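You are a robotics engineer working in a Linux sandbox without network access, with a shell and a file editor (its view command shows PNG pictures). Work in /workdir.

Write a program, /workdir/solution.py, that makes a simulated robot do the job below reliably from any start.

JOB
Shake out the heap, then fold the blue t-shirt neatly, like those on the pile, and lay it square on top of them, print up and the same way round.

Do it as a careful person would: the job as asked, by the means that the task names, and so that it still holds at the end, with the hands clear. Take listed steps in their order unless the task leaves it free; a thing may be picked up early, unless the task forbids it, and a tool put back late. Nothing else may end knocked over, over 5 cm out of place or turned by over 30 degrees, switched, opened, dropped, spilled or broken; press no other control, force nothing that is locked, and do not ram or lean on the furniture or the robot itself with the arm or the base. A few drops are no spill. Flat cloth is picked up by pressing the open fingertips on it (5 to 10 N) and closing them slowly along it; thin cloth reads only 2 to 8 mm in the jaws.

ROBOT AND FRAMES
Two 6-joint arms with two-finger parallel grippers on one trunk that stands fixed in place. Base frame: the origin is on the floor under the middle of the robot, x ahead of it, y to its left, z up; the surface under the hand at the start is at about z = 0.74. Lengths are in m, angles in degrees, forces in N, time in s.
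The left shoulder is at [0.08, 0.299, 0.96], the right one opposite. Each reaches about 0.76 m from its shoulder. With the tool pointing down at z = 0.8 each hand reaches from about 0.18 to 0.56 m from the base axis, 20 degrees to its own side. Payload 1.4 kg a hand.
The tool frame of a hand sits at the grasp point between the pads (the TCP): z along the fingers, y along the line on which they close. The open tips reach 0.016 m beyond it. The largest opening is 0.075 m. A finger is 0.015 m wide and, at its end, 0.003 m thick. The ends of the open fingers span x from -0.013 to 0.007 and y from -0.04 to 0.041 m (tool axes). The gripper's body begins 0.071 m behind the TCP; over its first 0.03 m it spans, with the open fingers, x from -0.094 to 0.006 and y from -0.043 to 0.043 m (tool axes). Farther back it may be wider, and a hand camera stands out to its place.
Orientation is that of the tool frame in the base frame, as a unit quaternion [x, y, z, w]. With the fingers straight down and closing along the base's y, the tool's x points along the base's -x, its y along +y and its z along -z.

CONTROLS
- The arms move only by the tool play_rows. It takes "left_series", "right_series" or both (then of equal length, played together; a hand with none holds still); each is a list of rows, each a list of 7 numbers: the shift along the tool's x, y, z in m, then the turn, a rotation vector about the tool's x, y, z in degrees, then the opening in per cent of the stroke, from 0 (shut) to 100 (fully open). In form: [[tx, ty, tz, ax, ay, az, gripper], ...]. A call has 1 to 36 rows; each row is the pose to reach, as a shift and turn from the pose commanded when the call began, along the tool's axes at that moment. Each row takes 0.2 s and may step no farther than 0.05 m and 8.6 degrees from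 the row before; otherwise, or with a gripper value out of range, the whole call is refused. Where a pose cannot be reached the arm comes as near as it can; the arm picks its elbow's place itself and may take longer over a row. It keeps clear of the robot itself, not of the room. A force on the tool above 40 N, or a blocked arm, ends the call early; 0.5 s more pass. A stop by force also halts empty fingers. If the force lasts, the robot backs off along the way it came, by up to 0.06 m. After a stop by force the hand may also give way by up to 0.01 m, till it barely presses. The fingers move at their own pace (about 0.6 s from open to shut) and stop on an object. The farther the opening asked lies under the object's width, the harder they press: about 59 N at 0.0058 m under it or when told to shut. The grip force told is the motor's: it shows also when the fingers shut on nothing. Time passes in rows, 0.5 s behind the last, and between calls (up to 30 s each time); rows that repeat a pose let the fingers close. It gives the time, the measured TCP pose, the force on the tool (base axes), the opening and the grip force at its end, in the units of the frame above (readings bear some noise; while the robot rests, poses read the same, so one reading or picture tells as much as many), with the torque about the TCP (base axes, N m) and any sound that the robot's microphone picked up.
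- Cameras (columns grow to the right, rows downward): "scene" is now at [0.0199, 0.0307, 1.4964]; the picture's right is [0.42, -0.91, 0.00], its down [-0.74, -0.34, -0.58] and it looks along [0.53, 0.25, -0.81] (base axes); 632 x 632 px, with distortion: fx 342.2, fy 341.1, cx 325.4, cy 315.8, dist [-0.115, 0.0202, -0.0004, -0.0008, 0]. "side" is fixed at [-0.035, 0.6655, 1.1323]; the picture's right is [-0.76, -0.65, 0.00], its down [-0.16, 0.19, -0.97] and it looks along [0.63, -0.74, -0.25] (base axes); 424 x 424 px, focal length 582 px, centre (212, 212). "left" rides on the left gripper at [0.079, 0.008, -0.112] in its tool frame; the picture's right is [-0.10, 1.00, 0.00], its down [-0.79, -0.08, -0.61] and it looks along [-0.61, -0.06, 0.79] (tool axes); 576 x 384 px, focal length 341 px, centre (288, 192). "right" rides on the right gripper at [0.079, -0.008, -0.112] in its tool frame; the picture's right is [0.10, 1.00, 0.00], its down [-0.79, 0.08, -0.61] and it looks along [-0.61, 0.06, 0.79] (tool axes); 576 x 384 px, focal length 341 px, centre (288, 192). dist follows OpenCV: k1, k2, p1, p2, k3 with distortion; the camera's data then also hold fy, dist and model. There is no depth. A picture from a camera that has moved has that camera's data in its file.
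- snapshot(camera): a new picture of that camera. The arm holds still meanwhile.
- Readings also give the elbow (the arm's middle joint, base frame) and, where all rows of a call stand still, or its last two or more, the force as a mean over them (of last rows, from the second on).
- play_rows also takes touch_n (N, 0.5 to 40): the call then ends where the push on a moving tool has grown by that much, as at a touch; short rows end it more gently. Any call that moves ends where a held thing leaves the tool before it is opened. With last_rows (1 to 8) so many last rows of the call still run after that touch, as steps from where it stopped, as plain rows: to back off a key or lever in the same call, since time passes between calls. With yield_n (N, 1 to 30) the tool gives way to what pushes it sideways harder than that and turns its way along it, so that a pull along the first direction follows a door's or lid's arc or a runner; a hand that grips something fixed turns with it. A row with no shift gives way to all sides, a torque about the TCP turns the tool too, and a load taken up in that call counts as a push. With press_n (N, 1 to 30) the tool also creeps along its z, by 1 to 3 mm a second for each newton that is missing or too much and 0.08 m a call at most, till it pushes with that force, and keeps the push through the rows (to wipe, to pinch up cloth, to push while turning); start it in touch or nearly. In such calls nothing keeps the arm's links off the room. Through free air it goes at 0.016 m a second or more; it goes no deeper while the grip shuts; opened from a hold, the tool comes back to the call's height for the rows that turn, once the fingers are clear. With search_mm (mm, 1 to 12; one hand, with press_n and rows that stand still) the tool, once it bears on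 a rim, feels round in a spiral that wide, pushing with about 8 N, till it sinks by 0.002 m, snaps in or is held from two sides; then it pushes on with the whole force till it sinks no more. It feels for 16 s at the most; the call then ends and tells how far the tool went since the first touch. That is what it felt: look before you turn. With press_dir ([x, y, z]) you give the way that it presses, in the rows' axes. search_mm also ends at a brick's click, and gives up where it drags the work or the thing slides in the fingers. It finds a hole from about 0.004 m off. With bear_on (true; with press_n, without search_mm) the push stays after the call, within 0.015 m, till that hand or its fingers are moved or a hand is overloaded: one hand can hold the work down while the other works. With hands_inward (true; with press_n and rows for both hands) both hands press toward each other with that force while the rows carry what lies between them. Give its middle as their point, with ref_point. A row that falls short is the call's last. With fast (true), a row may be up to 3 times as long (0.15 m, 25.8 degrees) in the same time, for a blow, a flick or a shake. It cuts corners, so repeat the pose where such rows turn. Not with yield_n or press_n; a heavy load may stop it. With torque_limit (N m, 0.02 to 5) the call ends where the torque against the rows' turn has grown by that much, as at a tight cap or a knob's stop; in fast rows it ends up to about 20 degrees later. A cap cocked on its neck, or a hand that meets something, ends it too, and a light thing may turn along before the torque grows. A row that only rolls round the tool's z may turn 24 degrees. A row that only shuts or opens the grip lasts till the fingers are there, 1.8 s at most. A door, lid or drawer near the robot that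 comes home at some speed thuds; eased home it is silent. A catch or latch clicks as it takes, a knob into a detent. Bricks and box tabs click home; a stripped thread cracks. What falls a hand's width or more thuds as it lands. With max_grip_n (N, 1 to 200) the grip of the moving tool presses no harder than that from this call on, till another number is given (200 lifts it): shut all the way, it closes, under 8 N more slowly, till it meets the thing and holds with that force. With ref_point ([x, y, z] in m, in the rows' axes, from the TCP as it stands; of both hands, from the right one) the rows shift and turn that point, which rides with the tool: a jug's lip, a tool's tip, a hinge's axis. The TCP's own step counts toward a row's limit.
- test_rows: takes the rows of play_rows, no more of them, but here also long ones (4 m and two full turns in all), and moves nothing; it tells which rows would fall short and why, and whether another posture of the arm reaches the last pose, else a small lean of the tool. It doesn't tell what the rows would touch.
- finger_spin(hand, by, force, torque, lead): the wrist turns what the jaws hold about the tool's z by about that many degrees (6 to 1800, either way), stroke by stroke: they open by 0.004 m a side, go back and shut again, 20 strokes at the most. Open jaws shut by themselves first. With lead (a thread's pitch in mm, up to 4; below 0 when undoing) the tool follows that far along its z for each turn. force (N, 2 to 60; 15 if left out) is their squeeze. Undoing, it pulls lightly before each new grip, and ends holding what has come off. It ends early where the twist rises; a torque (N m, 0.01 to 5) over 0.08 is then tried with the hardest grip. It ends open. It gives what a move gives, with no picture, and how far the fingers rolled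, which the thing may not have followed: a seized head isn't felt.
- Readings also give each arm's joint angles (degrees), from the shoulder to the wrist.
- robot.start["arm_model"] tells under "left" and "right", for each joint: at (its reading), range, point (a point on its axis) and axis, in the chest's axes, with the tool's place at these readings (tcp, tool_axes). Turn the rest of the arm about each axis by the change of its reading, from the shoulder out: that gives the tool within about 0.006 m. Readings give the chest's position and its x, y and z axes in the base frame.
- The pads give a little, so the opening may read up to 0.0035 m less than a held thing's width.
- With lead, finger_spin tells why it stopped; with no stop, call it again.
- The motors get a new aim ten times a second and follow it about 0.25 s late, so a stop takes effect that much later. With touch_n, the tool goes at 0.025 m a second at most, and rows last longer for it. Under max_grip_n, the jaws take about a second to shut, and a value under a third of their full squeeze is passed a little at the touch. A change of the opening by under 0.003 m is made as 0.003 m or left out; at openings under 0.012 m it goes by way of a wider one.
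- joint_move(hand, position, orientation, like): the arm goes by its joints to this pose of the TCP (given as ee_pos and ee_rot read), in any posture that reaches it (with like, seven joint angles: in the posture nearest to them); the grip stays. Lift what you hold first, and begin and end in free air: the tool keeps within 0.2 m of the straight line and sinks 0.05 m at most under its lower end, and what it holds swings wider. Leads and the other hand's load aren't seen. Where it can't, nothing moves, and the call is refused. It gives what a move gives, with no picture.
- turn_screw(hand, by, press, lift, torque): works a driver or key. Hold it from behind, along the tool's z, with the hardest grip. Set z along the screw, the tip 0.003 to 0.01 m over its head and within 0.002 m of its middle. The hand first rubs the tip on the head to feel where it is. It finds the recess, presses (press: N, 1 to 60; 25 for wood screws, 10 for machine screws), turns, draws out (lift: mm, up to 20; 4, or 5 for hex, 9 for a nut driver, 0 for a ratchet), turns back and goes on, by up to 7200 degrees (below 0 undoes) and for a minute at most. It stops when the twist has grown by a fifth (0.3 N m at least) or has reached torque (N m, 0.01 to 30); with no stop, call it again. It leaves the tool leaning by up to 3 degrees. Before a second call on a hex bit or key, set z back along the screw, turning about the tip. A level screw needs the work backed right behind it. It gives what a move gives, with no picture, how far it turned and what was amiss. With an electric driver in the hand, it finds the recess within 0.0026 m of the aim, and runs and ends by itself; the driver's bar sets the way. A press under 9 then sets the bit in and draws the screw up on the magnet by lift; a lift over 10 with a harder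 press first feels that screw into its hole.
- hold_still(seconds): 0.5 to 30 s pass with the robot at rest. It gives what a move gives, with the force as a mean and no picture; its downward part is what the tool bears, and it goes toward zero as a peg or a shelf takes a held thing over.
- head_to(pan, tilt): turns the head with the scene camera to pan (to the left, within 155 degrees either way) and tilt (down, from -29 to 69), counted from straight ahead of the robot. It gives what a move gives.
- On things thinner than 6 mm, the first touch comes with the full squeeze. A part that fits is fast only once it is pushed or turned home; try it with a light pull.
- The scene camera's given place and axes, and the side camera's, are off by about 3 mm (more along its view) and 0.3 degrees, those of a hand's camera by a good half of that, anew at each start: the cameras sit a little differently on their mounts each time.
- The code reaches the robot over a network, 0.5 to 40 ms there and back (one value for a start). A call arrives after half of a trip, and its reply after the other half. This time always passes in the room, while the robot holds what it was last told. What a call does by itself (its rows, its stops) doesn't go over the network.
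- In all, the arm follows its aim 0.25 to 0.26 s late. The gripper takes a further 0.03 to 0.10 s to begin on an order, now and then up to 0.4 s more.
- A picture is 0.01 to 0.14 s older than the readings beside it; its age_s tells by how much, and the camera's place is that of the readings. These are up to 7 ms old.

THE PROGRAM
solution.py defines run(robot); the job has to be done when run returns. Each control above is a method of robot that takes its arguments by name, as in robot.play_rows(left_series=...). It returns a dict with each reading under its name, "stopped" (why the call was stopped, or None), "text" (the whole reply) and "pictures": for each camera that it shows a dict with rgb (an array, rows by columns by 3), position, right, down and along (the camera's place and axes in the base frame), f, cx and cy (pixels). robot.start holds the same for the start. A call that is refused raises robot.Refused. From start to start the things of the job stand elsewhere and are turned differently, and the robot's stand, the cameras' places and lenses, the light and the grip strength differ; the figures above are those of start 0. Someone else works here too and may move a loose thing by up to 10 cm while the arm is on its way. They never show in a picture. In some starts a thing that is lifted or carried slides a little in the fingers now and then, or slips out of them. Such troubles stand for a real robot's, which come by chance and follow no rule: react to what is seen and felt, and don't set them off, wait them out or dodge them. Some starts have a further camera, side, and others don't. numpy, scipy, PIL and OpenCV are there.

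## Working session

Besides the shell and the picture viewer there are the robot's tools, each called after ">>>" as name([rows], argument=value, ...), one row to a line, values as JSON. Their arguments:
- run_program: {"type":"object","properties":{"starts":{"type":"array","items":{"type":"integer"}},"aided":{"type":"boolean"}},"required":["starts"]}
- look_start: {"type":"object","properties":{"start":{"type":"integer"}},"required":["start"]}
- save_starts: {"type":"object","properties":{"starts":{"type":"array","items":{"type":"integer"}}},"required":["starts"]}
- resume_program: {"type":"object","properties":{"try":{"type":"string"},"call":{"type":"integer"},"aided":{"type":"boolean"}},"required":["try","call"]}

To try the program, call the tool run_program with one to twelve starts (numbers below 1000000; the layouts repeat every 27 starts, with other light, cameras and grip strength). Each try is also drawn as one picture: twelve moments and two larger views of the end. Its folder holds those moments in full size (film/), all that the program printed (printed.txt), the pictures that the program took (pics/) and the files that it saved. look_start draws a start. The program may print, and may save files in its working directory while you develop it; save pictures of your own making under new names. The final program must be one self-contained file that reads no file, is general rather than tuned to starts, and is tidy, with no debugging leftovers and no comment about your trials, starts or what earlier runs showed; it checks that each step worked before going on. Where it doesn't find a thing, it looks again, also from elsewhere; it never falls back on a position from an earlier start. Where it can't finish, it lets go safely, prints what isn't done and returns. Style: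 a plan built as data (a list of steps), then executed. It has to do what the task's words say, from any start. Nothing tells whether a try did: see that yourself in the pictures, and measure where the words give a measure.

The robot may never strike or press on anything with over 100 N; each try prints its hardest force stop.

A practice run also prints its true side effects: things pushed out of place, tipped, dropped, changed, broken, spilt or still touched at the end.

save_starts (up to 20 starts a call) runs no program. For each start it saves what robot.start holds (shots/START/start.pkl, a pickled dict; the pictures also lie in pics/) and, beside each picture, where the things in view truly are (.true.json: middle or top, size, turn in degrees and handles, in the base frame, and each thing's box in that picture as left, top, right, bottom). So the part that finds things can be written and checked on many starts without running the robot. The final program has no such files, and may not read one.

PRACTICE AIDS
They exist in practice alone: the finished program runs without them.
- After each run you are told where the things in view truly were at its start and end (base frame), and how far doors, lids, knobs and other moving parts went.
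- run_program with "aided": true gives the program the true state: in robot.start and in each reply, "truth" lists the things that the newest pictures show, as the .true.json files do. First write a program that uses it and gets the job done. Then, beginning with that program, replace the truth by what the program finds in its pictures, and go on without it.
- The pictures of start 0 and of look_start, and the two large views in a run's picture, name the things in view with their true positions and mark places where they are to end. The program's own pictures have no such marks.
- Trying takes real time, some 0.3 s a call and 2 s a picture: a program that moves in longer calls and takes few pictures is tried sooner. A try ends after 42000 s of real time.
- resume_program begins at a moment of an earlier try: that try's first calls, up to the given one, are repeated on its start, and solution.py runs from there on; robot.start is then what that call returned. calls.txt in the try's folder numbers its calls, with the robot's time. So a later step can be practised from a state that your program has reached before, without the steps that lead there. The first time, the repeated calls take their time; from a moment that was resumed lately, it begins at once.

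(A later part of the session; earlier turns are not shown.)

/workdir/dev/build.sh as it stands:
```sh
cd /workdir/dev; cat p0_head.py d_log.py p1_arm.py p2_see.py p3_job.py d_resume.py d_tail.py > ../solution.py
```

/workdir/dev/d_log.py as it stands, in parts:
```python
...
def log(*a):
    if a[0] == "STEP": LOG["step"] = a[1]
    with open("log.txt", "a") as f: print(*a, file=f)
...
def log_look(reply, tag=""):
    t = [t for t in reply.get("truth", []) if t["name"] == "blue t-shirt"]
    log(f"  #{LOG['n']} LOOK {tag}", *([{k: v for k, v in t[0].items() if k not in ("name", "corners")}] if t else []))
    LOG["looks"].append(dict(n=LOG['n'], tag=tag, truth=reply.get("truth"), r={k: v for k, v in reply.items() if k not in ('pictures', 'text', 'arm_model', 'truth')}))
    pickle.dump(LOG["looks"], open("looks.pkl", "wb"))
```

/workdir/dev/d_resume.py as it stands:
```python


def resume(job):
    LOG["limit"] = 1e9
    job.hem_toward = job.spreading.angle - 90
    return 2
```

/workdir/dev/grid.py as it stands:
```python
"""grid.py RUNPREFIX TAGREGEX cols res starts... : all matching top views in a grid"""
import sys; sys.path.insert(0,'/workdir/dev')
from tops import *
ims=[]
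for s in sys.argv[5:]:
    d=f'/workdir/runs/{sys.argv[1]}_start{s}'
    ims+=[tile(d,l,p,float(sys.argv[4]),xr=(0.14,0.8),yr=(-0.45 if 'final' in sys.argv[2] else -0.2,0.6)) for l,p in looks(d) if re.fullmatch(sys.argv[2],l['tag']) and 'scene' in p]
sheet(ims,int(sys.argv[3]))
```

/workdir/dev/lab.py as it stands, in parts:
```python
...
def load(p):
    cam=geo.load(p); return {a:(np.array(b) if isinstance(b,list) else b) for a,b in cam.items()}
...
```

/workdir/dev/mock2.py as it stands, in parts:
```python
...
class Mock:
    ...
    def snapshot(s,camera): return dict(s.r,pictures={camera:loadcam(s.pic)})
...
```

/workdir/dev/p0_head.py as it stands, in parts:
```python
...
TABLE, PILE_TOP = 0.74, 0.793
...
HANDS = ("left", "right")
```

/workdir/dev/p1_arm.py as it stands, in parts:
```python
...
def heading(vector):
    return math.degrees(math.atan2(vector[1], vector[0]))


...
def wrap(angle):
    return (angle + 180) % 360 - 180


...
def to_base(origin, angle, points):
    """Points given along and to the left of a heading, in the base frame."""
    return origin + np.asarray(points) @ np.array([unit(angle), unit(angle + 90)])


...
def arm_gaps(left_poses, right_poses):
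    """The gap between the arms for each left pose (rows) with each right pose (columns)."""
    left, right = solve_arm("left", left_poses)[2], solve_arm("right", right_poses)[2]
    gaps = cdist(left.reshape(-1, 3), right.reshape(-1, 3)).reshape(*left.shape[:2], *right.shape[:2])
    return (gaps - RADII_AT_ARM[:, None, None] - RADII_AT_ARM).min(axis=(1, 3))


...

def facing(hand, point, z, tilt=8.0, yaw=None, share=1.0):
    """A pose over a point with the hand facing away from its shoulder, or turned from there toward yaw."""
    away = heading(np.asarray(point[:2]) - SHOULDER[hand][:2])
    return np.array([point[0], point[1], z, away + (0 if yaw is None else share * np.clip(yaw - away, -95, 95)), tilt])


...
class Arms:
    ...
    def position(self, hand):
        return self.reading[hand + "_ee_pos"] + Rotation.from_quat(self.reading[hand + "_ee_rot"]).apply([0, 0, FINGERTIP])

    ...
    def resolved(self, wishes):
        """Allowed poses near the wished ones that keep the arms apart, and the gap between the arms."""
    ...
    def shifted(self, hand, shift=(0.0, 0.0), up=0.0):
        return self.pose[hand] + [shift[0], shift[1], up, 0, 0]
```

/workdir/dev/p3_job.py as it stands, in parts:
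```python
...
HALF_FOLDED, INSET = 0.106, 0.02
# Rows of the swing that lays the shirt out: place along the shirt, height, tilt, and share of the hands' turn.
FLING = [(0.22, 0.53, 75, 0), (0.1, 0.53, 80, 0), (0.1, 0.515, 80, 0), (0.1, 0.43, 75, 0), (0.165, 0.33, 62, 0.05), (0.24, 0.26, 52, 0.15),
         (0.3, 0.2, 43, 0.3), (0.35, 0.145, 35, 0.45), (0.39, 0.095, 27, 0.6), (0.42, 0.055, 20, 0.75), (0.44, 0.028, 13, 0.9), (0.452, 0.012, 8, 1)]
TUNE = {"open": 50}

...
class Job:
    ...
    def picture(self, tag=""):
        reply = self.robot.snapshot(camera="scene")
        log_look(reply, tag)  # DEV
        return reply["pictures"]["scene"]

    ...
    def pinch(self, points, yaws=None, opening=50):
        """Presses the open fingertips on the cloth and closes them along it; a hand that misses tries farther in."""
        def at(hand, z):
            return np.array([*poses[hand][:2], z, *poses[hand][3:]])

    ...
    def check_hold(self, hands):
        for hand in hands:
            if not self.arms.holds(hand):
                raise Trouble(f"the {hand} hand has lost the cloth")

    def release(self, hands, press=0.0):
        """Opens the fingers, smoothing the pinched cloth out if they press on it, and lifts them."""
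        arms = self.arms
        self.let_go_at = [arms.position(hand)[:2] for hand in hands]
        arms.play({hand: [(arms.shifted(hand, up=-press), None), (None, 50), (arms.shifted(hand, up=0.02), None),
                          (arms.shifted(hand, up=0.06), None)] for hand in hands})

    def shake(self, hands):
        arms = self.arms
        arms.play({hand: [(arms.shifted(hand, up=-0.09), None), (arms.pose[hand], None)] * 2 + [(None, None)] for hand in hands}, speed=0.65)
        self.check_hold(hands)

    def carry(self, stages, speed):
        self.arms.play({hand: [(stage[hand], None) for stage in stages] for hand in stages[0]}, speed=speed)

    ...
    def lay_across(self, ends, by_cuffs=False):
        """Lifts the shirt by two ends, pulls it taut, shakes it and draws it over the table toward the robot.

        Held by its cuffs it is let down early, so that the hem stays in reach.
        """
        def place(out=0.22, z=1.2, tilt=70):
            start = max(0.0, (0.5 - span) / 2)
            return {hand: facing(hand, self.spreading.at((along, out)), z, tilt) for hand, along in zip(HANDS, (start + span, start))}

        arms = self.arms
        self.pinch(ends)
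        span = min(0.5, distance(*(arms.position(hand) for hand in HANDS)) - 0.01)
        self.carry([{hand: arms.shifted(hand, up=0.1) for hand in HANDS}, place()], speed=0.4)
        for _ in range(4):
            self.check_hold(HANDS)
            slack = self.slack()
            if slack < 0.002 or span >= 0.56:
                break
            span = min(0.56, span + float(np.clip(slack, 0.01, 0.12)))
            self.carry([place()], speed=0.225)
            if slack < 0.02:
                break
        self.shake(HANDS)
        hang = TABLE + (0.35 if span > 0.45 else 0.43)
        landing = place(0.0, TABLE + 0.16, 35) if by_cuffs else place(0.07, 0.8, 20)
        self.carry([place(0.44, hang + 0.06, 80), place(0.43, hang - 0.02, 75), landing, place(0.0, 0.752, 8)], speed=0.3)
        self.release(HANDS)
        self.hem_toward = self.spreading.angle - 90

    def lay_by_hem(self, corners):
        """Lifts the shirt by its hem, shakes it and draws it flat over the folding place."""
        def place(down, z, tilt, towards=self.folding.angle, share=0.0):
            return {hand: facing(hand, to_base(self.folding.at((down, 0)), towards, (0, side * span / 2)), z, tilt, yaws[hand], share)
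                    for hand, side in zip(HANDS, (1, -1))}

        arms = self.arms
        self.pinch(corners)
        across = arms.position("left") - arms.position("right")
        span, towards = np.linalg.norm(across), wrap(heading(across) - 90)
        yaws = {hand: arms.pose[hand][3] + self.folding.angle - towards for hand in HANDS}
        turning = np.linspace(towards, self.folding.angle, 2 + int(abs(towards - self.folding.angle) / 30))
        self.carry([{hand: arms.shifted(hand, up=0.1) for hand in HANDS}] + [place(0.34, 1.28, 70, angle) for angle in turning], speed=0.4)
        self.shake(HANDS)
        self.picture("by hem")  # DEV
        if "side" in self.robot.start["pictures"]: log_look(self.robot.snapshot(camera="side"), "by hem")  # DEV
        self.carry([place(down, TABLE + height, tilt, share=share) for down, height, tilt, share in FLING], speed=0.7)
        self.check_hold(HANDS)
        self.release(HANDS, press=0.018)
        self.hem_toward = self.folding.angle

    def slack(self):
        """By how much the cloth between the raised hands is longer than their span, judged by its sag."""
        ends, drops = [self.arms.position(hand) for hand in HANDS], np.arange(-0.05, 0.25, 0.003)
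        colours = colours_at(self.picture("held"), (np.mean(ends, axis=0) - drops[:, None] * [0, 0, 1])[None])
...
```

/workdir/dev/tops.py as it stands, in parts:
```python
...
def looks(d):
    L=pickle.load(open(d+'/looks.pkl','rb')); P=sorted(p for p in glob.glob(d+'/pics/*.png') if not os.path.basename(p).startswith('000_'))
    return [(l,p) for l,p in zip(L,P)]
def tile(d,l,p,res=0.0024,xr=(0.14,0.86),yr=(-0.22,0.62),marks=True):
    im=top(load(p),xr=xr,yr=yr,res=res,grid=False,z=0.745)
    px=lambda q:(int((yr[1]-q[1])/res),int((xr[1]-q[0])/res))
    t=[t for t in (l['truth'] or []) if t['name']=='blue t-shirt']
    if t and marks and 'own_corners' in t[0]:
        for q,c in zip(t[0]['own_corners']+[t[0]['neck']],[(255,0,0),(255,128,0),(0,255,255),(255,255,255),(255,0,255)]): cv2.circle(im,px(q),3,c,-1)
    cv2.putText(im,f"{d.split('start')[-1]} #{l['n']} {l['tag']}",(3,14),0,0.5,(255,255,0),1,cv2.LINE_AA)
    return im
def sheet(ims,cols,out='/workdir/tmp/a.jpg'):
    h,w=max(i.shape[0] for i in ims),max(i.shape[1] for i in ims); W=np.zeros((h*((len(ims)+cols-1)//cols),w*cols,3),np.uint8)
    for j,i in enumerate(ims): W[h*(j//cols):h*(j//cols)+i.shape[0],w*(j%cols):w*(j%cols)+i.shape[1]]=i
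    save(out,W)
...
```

```bash
cd /workdir; python3 - <<'E'
s=open('dev/p3_job.py').read()
a=s.index('    def lay_by_hem'); b=s.index('        self.check_hold(HANDS)\n        self.release(HANDS, press=0.018)')
s=s[:a]+'''    def lay_by_hem(self, corners):
        """Lifts the shirt by its hem, shakes it, swings it out and draws it flat over the folding place."""
        def place(down, height, tilt=8, towards=self.folding.angle, yaws=None):
            return {hand: facing(hand, to_base(self.folding.at((down, 0)), towards, (0, side * span / 2)), TABLE + height, tilt,
                                 yaws and yaws[hand]) for hand, side in zip(HANDS, (1, -1))}

        def swung(down, height, share):
            return {hand: np.append(pose[:3], (first[hand] + share * (last[hand] - first[hand]))[3:])
                    for hand, pose in place(down, height).items()}

        arms = self.arms
        self.pinch(corners)
        across = arms.position("left") - arms.position("right")
        span, towards = np.linalg.norm(across), wrap(heading(across) - 90)
        untwisted = {hand: arms.pose[hand][3] + self.folding.angle - towards for hand in HANDS}
        first, last = arms.resolved(place(*FLING[2][:2], 80))[0], arms.resolved(place(*FLING[-1][:2], yaws=untwisted))[0]
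        turning = np.linspace(towards, self.folding.angle, 2 + int(abs(towards - self.folding.angle) / 30))[:-1]
        self.carry([{hand: arms.shifted(hand, up=0.1) for hand in HANDS}] + [place(0.3, 0.54, 70, angle) for angle in turning]
                   + [swung(*FLING[0])], speed=0.4)
        self.shake(HANDS)
        self.picture("by hem")  # DEV
        if "side" in self.robot.start["pictures"]: log_look(self.robot.snapshot(camera="side"), "by hem")  # DEV
        self.carry([swung(*row) for row in FLING[1:]], speed=0.7)
'''+s[b:]
a=s.index('# Rows of the swing'); b=s.index('TUNE = {')
s=s[:a]+'''# Rows of the swing that lays the shirt out: place along the shirt, height, and share of the hands' turn.
FLING = [(0.34, 0.54, 0), (0.22, 0.53, 0), (0.1, 0.53, 0), (0.1, 0.515, 0), (0.1, 0.43, 0.03), (0.165, 0.33, 0.16), (0.24, 0.26, 0.3),
         (0.3, 0.2, 0.44), (0.35, 0.145, 0.58), (0.39, 0.095, 0.72), (0.42, 0.055, 0.85), (0.44, 0.028, 0.95), (0.452, 0.012, 1)]
'''+s[b:]
open('dev/p3_job.py','w').write(s)
s=open('dev/p1_arm.py').read()
s=s.replace("yaw=None, share=1.0):","yaw=None):").replace("else share * np.clip(yaw - away, -95, 95)","else np.clip(yaw - away, -95, 95)")
open('dev/p1_arm.py','w').write(s)
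E
sh dev/build.sh; cat > tmp/rows.py <<'E'
exec(open('/workdir/dev/lab.py').read())
M=pickle.load(open('/workdir/tmp/mock/moves.pkl','rb'))
n=0
for m in M:
    R=m['rows']
    if len(R[0])==2 and len(R)>=12 and R[0]['left'][2]>1.2 and R[-1]['left'][2]<0.76 and R[-1]['left'][1]<0.1:
        n+=1
        if n>1: break
        print(m['n'])
        for r in R: print(r['left'][:5],r['right'][:5],'%.3f'%arm_gaps(r['left'][None,:5],r['right'][None,:5])[0,0])
E
python3 dev/mock2.py 2 3 | cut -c1-60; python3 tmp/rows.py;  python3 dev/mock2.py 7 8 >/dev/null; python3 tmp/rows.py; grep -n "#32 " runs/011_start4/log.txt | cut -c1-80; sed -n 32p runs/011_start4/calls.txt
```

```text
5 survey ok 2 | 5 shake ok 12 | 5 round ok 27 | 5 hem1 ok 31
5 swap ok 17 | 5 face down ok 16 | [{'left': array([0.681, 0
5 near ok 9 | 5 far ok 11 | 5 hem ok 12 | 5 pile ok 23 | 
41
[  0.61    0.163   1.27  -25.905  89.   ] [ 0.307  0.121  1.27  66.876 83.   ] 0.082
[  0.593   0.282   1.27  -25.905  89.   ] [ 0.29   0.24   1.27  66.876 83.   ] 0.037
[  0.593   0.282   1.255 -25.905  89.   ] [ 0.29   0.24   1.255 66.876 83.   ] 0.038
[  0.593   0.282   1.17  -26.354  87.74 ] [ 0.29   0.24   1.17  63.451 80.75 ] 0.049
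[  0.602   0.218   1.07  -28.299  82.28 ] [ 0.3    0.175  1.07  48.61  71.   ] 0.090
[  0.613   0.144   1.    -30.394  76.4  ] [ 0.31   0.101  1.    32.627 60.5  ] 0.122
[  0.621   0.084   0.94  -32.488  70.52 ] [ 0.318  0.042  0.94  16.645 50.   ] 0.123
[  0.628   0.035   0.885 -34.583  64.64 ] [ 0.325 -0.008  0.885  0.662 39.5  ] 0.107
[  0.634  -0.005   0.835 -36.677  58.76 ] [  0.331  -0.047   0.835 -15.32   29.   ] 0.095
[  0.638  -0.035   0.795 -38.622  53.3  ] [  0.335  -0.077   0.795 -30.161  19.25 ] 0.091
[  0.641  -0.054   0.768 -40.119  49.1  ] [  0.338  -0.097   0.768 -41.577  11.75 ] 0.096
[  0.639  -0.064   0.752 -40.867  47.   ] [  0.339  -0.109   0.752 -47.285   8.   ] 0.102
43
[  0.583   0.254   1.27  -10.156  83.   ] [ 0.295  0.149  1.27  70.921 83.   ] 0.086
[  0.542   0.366   1.27  -10.156  83.   ] [ 0.254  0.262  1.27  70.921 83.   ] 0.035
[  0.542   0.366   1.255 -10.156  83.   ] [ 0.254  0.262  1.255 70.921 83.   ] 0.037
[  0.542   0.366   1.17  -11.36   81.83 ] [ 0.254  0.262  1.17  67.508 80.75 ] 0.055
[  0.564   0.305   1.07  -16.579  76.76 ] [ 0.276  0.201  1.07  52.717 71.   ] 0.106
[  0.59    0.235   1.    -22.2    71.3  ] [ 0.302  0.13   1.    36.788 60.5  ] 0.133
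[  0.611   0.178   0.94  -27.82   65.84 ] [ 0.323  0.074  0.94  20.859 50.   ] 0.135
[  0.628   0.132   0.885 -33.441  60.38 ] [ 0.34   0.027  0.885  4.93  39.5  ] 0.130
[  0.641   0.094   0.835 -39.062  54.92 ] [  0.353  -0.011   0.835 -10.998  29.   ] 0.123
[  0.652   0.066   0.795 -44.281  49.85 ] [  0.364  -0.039   0.795 -25.79   19.25 ] 0.126
[  0.658   0.047   0.768 -48.295  45.95 ] [  0.371  -0.058   0.768 -37.167  11.75 ] 0.134
[  0.663   0.036   0.752 -50.303  44.   ] [  0.375  -0.069   0.752 -42.856   8.   ] 0.141
77:  #32 LOOK laid {'centre': [0.443, 0.159, 0.748], 'top_z': 0.791, 'own_corner
32 59.6 s snapshot
```

>>> resume_program(try="011_start4", call=32, aided=true)

```text
start 4: the program ran to its end; ended at 1073 s after 479 calls; force stops 0; side effects: none; picture: runs/014_start4/film.png
truly, at the start (base frame, m): blue t-shirt middle [0.47, 0.261, 0.775], its own corners (two of the hem, then the upper outer ends) [[0.475, 0.341, 0.742], [0.493, 0.266, 0.741], [0.372, 0.244, 0.741], [0.543, 0.322, 0.743]], the middle of its top edge [0.417, 0.17, 0.741], 17% lying open; folded blue t-shirt middle [0.392, -0.326, 0.783], turned -91.0 degrees; folded blue t-shirt middle [0.386, -0.32, 0.762], turned -93.0 degrees; shirt board middle [0.381, -0.324, 0.746], turned -92.0 degrees
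truly, at the end (base frame, m): blue t-shirt middle [0.495, 0.183, 0.756], its own corners (two of the hem, then the upper outer ends) [[0.613, 0.253, 0.764], [0.381, 0.278, 0.757], [0.438, 0.204, 0.75], [0.562, 0.174, 0.758]], the middle of its top edge [0.489, 0.313, 0.742], 26% lying open; ion gun leaflet middle [0.894, 0.21, 0.873], turned -90.0 degrees; folded blue t-shirt middle [0.386, -0.32, 0.762], turned -93.0 degrees; folded blue t-shirt middle [0.392, -0.326, 0.783], turned -91.0 degrees
Not done: lay it on the pile (row 2 steps farther than a row can; nothing moved).
```

```bash
cd /workdir; cat > dev/short.sh <<'E'
grep -E "TUNE|STEP|TROUBLE|MISS|misfit|span|near edge|strip|packet|STOP|Error|Trace|NOTE" $1/log.txt | grep -v LOOK | cut -c1-${2:-150}
E
sh dev/short.sh runs/014_start4; python3 dev/grid.py 014 "laid|flat|one side|strip|packet|final|line" 4 0.002 4
```

```text
TUNE {'open': 35}
STEP find the table and the pile t 59.6
STEP spread the shirt t 61.1
  body misfit 0.0041 area 0.140 [0.683 0.149] -2.375 face up True
STEP lay it on its face t 61.1
  body misfit 0.0041 area 0.140 [0.683 0.149] -2.375 face up True
  flat misfit 0.0065 area 0.161 [0.474 0.304] -95.25 True
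  body misfit 0.0036 area 0.161 [ 0.429 -0.162] -95.875 face up True
  flat misfit 0.0100 area 0.138 [0.458 0.24 ] -90.875 False
  body misfit 0.0094 area 0.138 [ 0.457 -0.191] -102.2 face up False
TROUBLE the shirt does not lie flat on its face
STEP spread the shirt t 101.8
  body misfit 0.0094 area 0.138 [ 0.456 -0.192] -102.5 face up False
  span 0.448 sag 0.013
  span 0.380 sag -0.005
  MISS ['left']
  MISS ['left']
  span 0.413 sag 0.031
  span 0.437 sag 0.004
  span 0.436 sag 0.019
  span 0.420 sag 0.019
  span 0.406 sag -0.005
  span 0.436 sag 0.016
TROUBLE the shirt does not open
STEP spread the shirt t 331.0
  body misfit 0.0056 area 0.135 [0.586 0.138] 6.875 face up True
  span 0.444 sag 0.025
  span 0.426 sag 0.034
  span 0.436 sag 0.055
  span 0.424 sag 0.043
  span 0.401 sag 0.013
  span 0.405 sag 0.031
  span 0.407 sag 0.055
  body misfit 0.0025 area 0.111 [0.545 0.193] 5.325 face up False
STEP lay it on its face t 543.0
  body misfit 0.0025 area 0.111 [0.545 0.193] 5.325 face up False
  flat misfit 0.0069 area 0.167 [0.517 0.31 ] -100.625 True
  body misfit 0.0027 area 0.167 [ 0.433 -0.158] -98.05 face up True
  MISS ['left']
  flat misfit 0.0110 area 0.121 [0.395 0.263] -80.125 False
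  body misfit 0.0075 area 0.121 [ 0.406 -0.154] -102.25 face up False
TROUBLE the shirt does not lie flat on its face
STEP spread the shirt t 586.8
  body misfit 0.0075 area 0.120 [ 0.406 -0.154] -102.175 face up False
  span 0.450 sag 0.016
  span 0.383 sag 0.007
  span 0.426 sag 0.031
  body misfit 0.0065 area 0.122 [0.551 0.2  ] 23.925 face up False
  span 0.434 sag 0.010
  span 0.423 sag 0.004
  span 0.403 sag 0.058
  span 0.466 sag 0.025
  span 0.420 sag 0.016
TROUBLE the shirt does not open
STEP spread the shirt t 825.7
  span 0.435 sag 0.037
  body misfit 0.0075 area 0.124 [0.61  0.135] -16.5 face up True
  span 0.462 sag 0.010
  MISS ['left']
  MISS ['left']
  span 0.434 sag 0.013
  span 0.438 sag 0.046
  body misfit 0.0036 area 0.118 [0.564 0.174] 0.5 face up True
STEP lay it on its face t 961.7
  body misfit 0.0036 area 0.118 [0.564 0.174] 0.5 face up True
  flat misfit 0.0053 area 0.175 [0.472 0.307] -94.0 False
STEP fold the near side in t 983.6
  MISS ['right']
STEP fold the far side in t 1005.5
  near edge at collar -0.047 hem -0.095
STEP fold the hem up t 1016.9
  strip [0.491 0.066] -93.0 [0.468 0.217]
STEP lay it on the pile t 1035.2
  packet [0.509 0.189] -90.0 [0.232 0.216]
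  MISS ['right']
TROUBLE row 2 steps farther than a row can; nothing moved
```

```bash
cd /workdir; sed -i 's/LOG\["limit"\] = 1e9/LOG["limit"] = job.arms.reading["time"] + 60/' dev/d_resume.py; python3 dev/grid.py 014 "flat|one side|strip|packet|final" 4 0.0017 4
```

```text
(no output)
```

View /workdir/tmp/a.jpg

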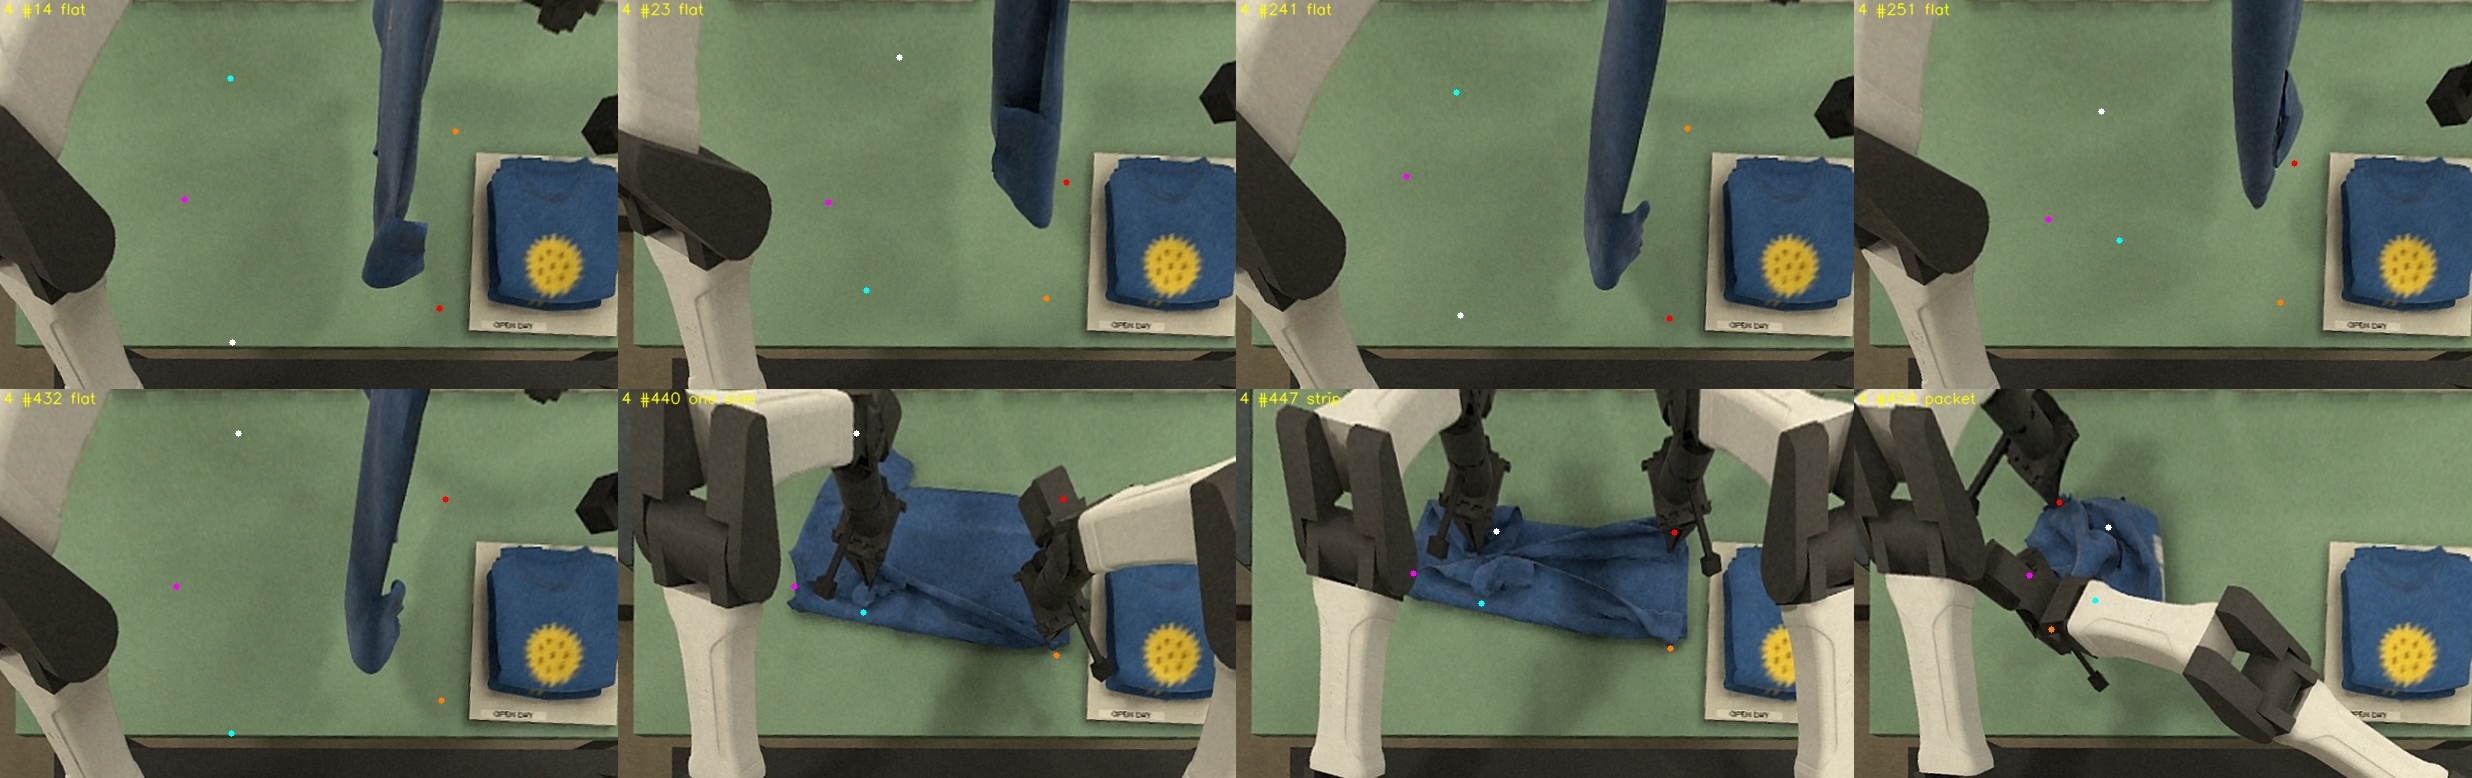

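```bash
cd /workdir; ls runs/014_start4/pics/*.png | head -4; ls runs/014_start4/pics/*.png | wc -l; python3 - <<'E'
s=open('dev/tops.py').read()
s=s.replace("    return [(l,p) for l,p in zip(L,P)]","    return [(l,p) for l,p in zip(L,P[len(P)-len(L):])]")
open('dev/tops.py','w').write(s)
import pickle; print(len(pickle.load(open('runs/014_start4/looks.pkl','rb'))))
E
python3 dev/grid.py 014 "flat|one side|strip|packet|final" 4 0.0018 4
```

```text
runs/014_start4/pics/042_scene.png
runs/014_start4/pics/046_scene.png
runs/014_start4/pics/047_scene.png
runs/014_start4/pics/053_scene.png
90
89
```

View /workdir/tmp/a.jpg

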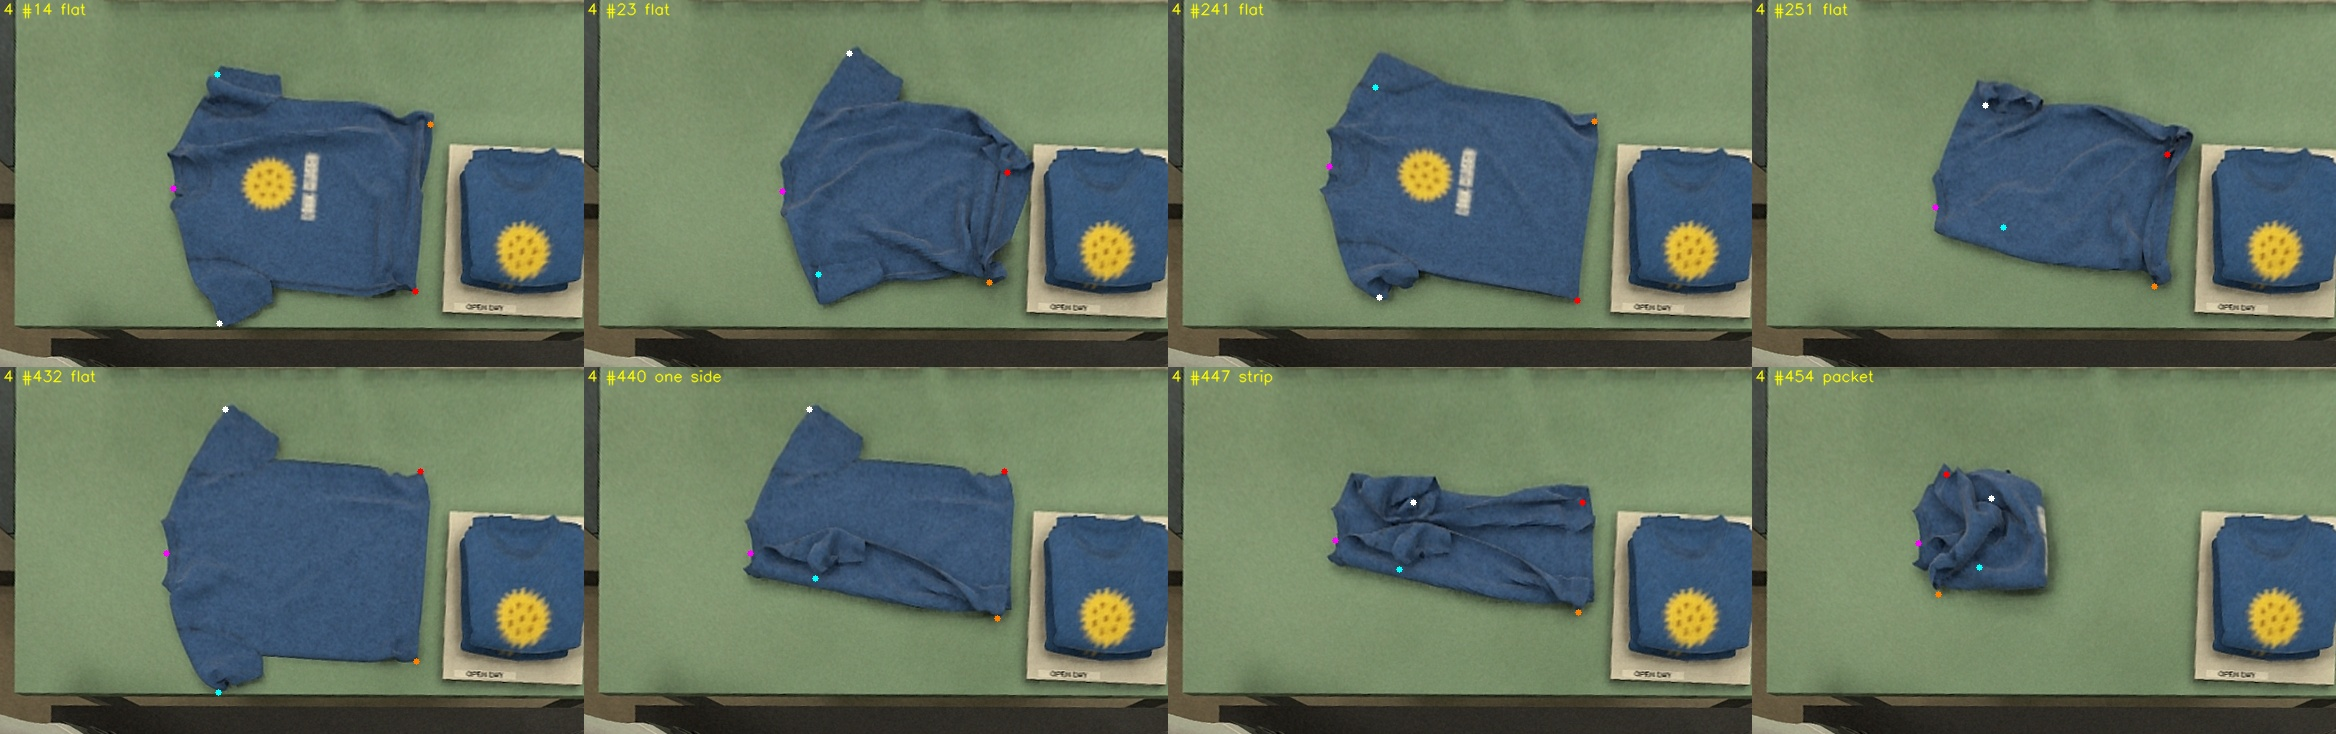

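```bash
cd /workdir; cat > tmp/v2.py <<'E'
import sys; sys.path.insert(0,'/workdir/dev')
from tops import *
d='/workdir/runs/014_start4'
ims=[tile(d,l,p,0.0036,xr=(0.14,0.8),yr=(-0.2,0.6)) for l,p in looks(d) if l['tag'] in('laid','line') and 'scene' in p]
sheet(ims,8)
E
python3 tmp/v2.py
```

```text
(no output)
```

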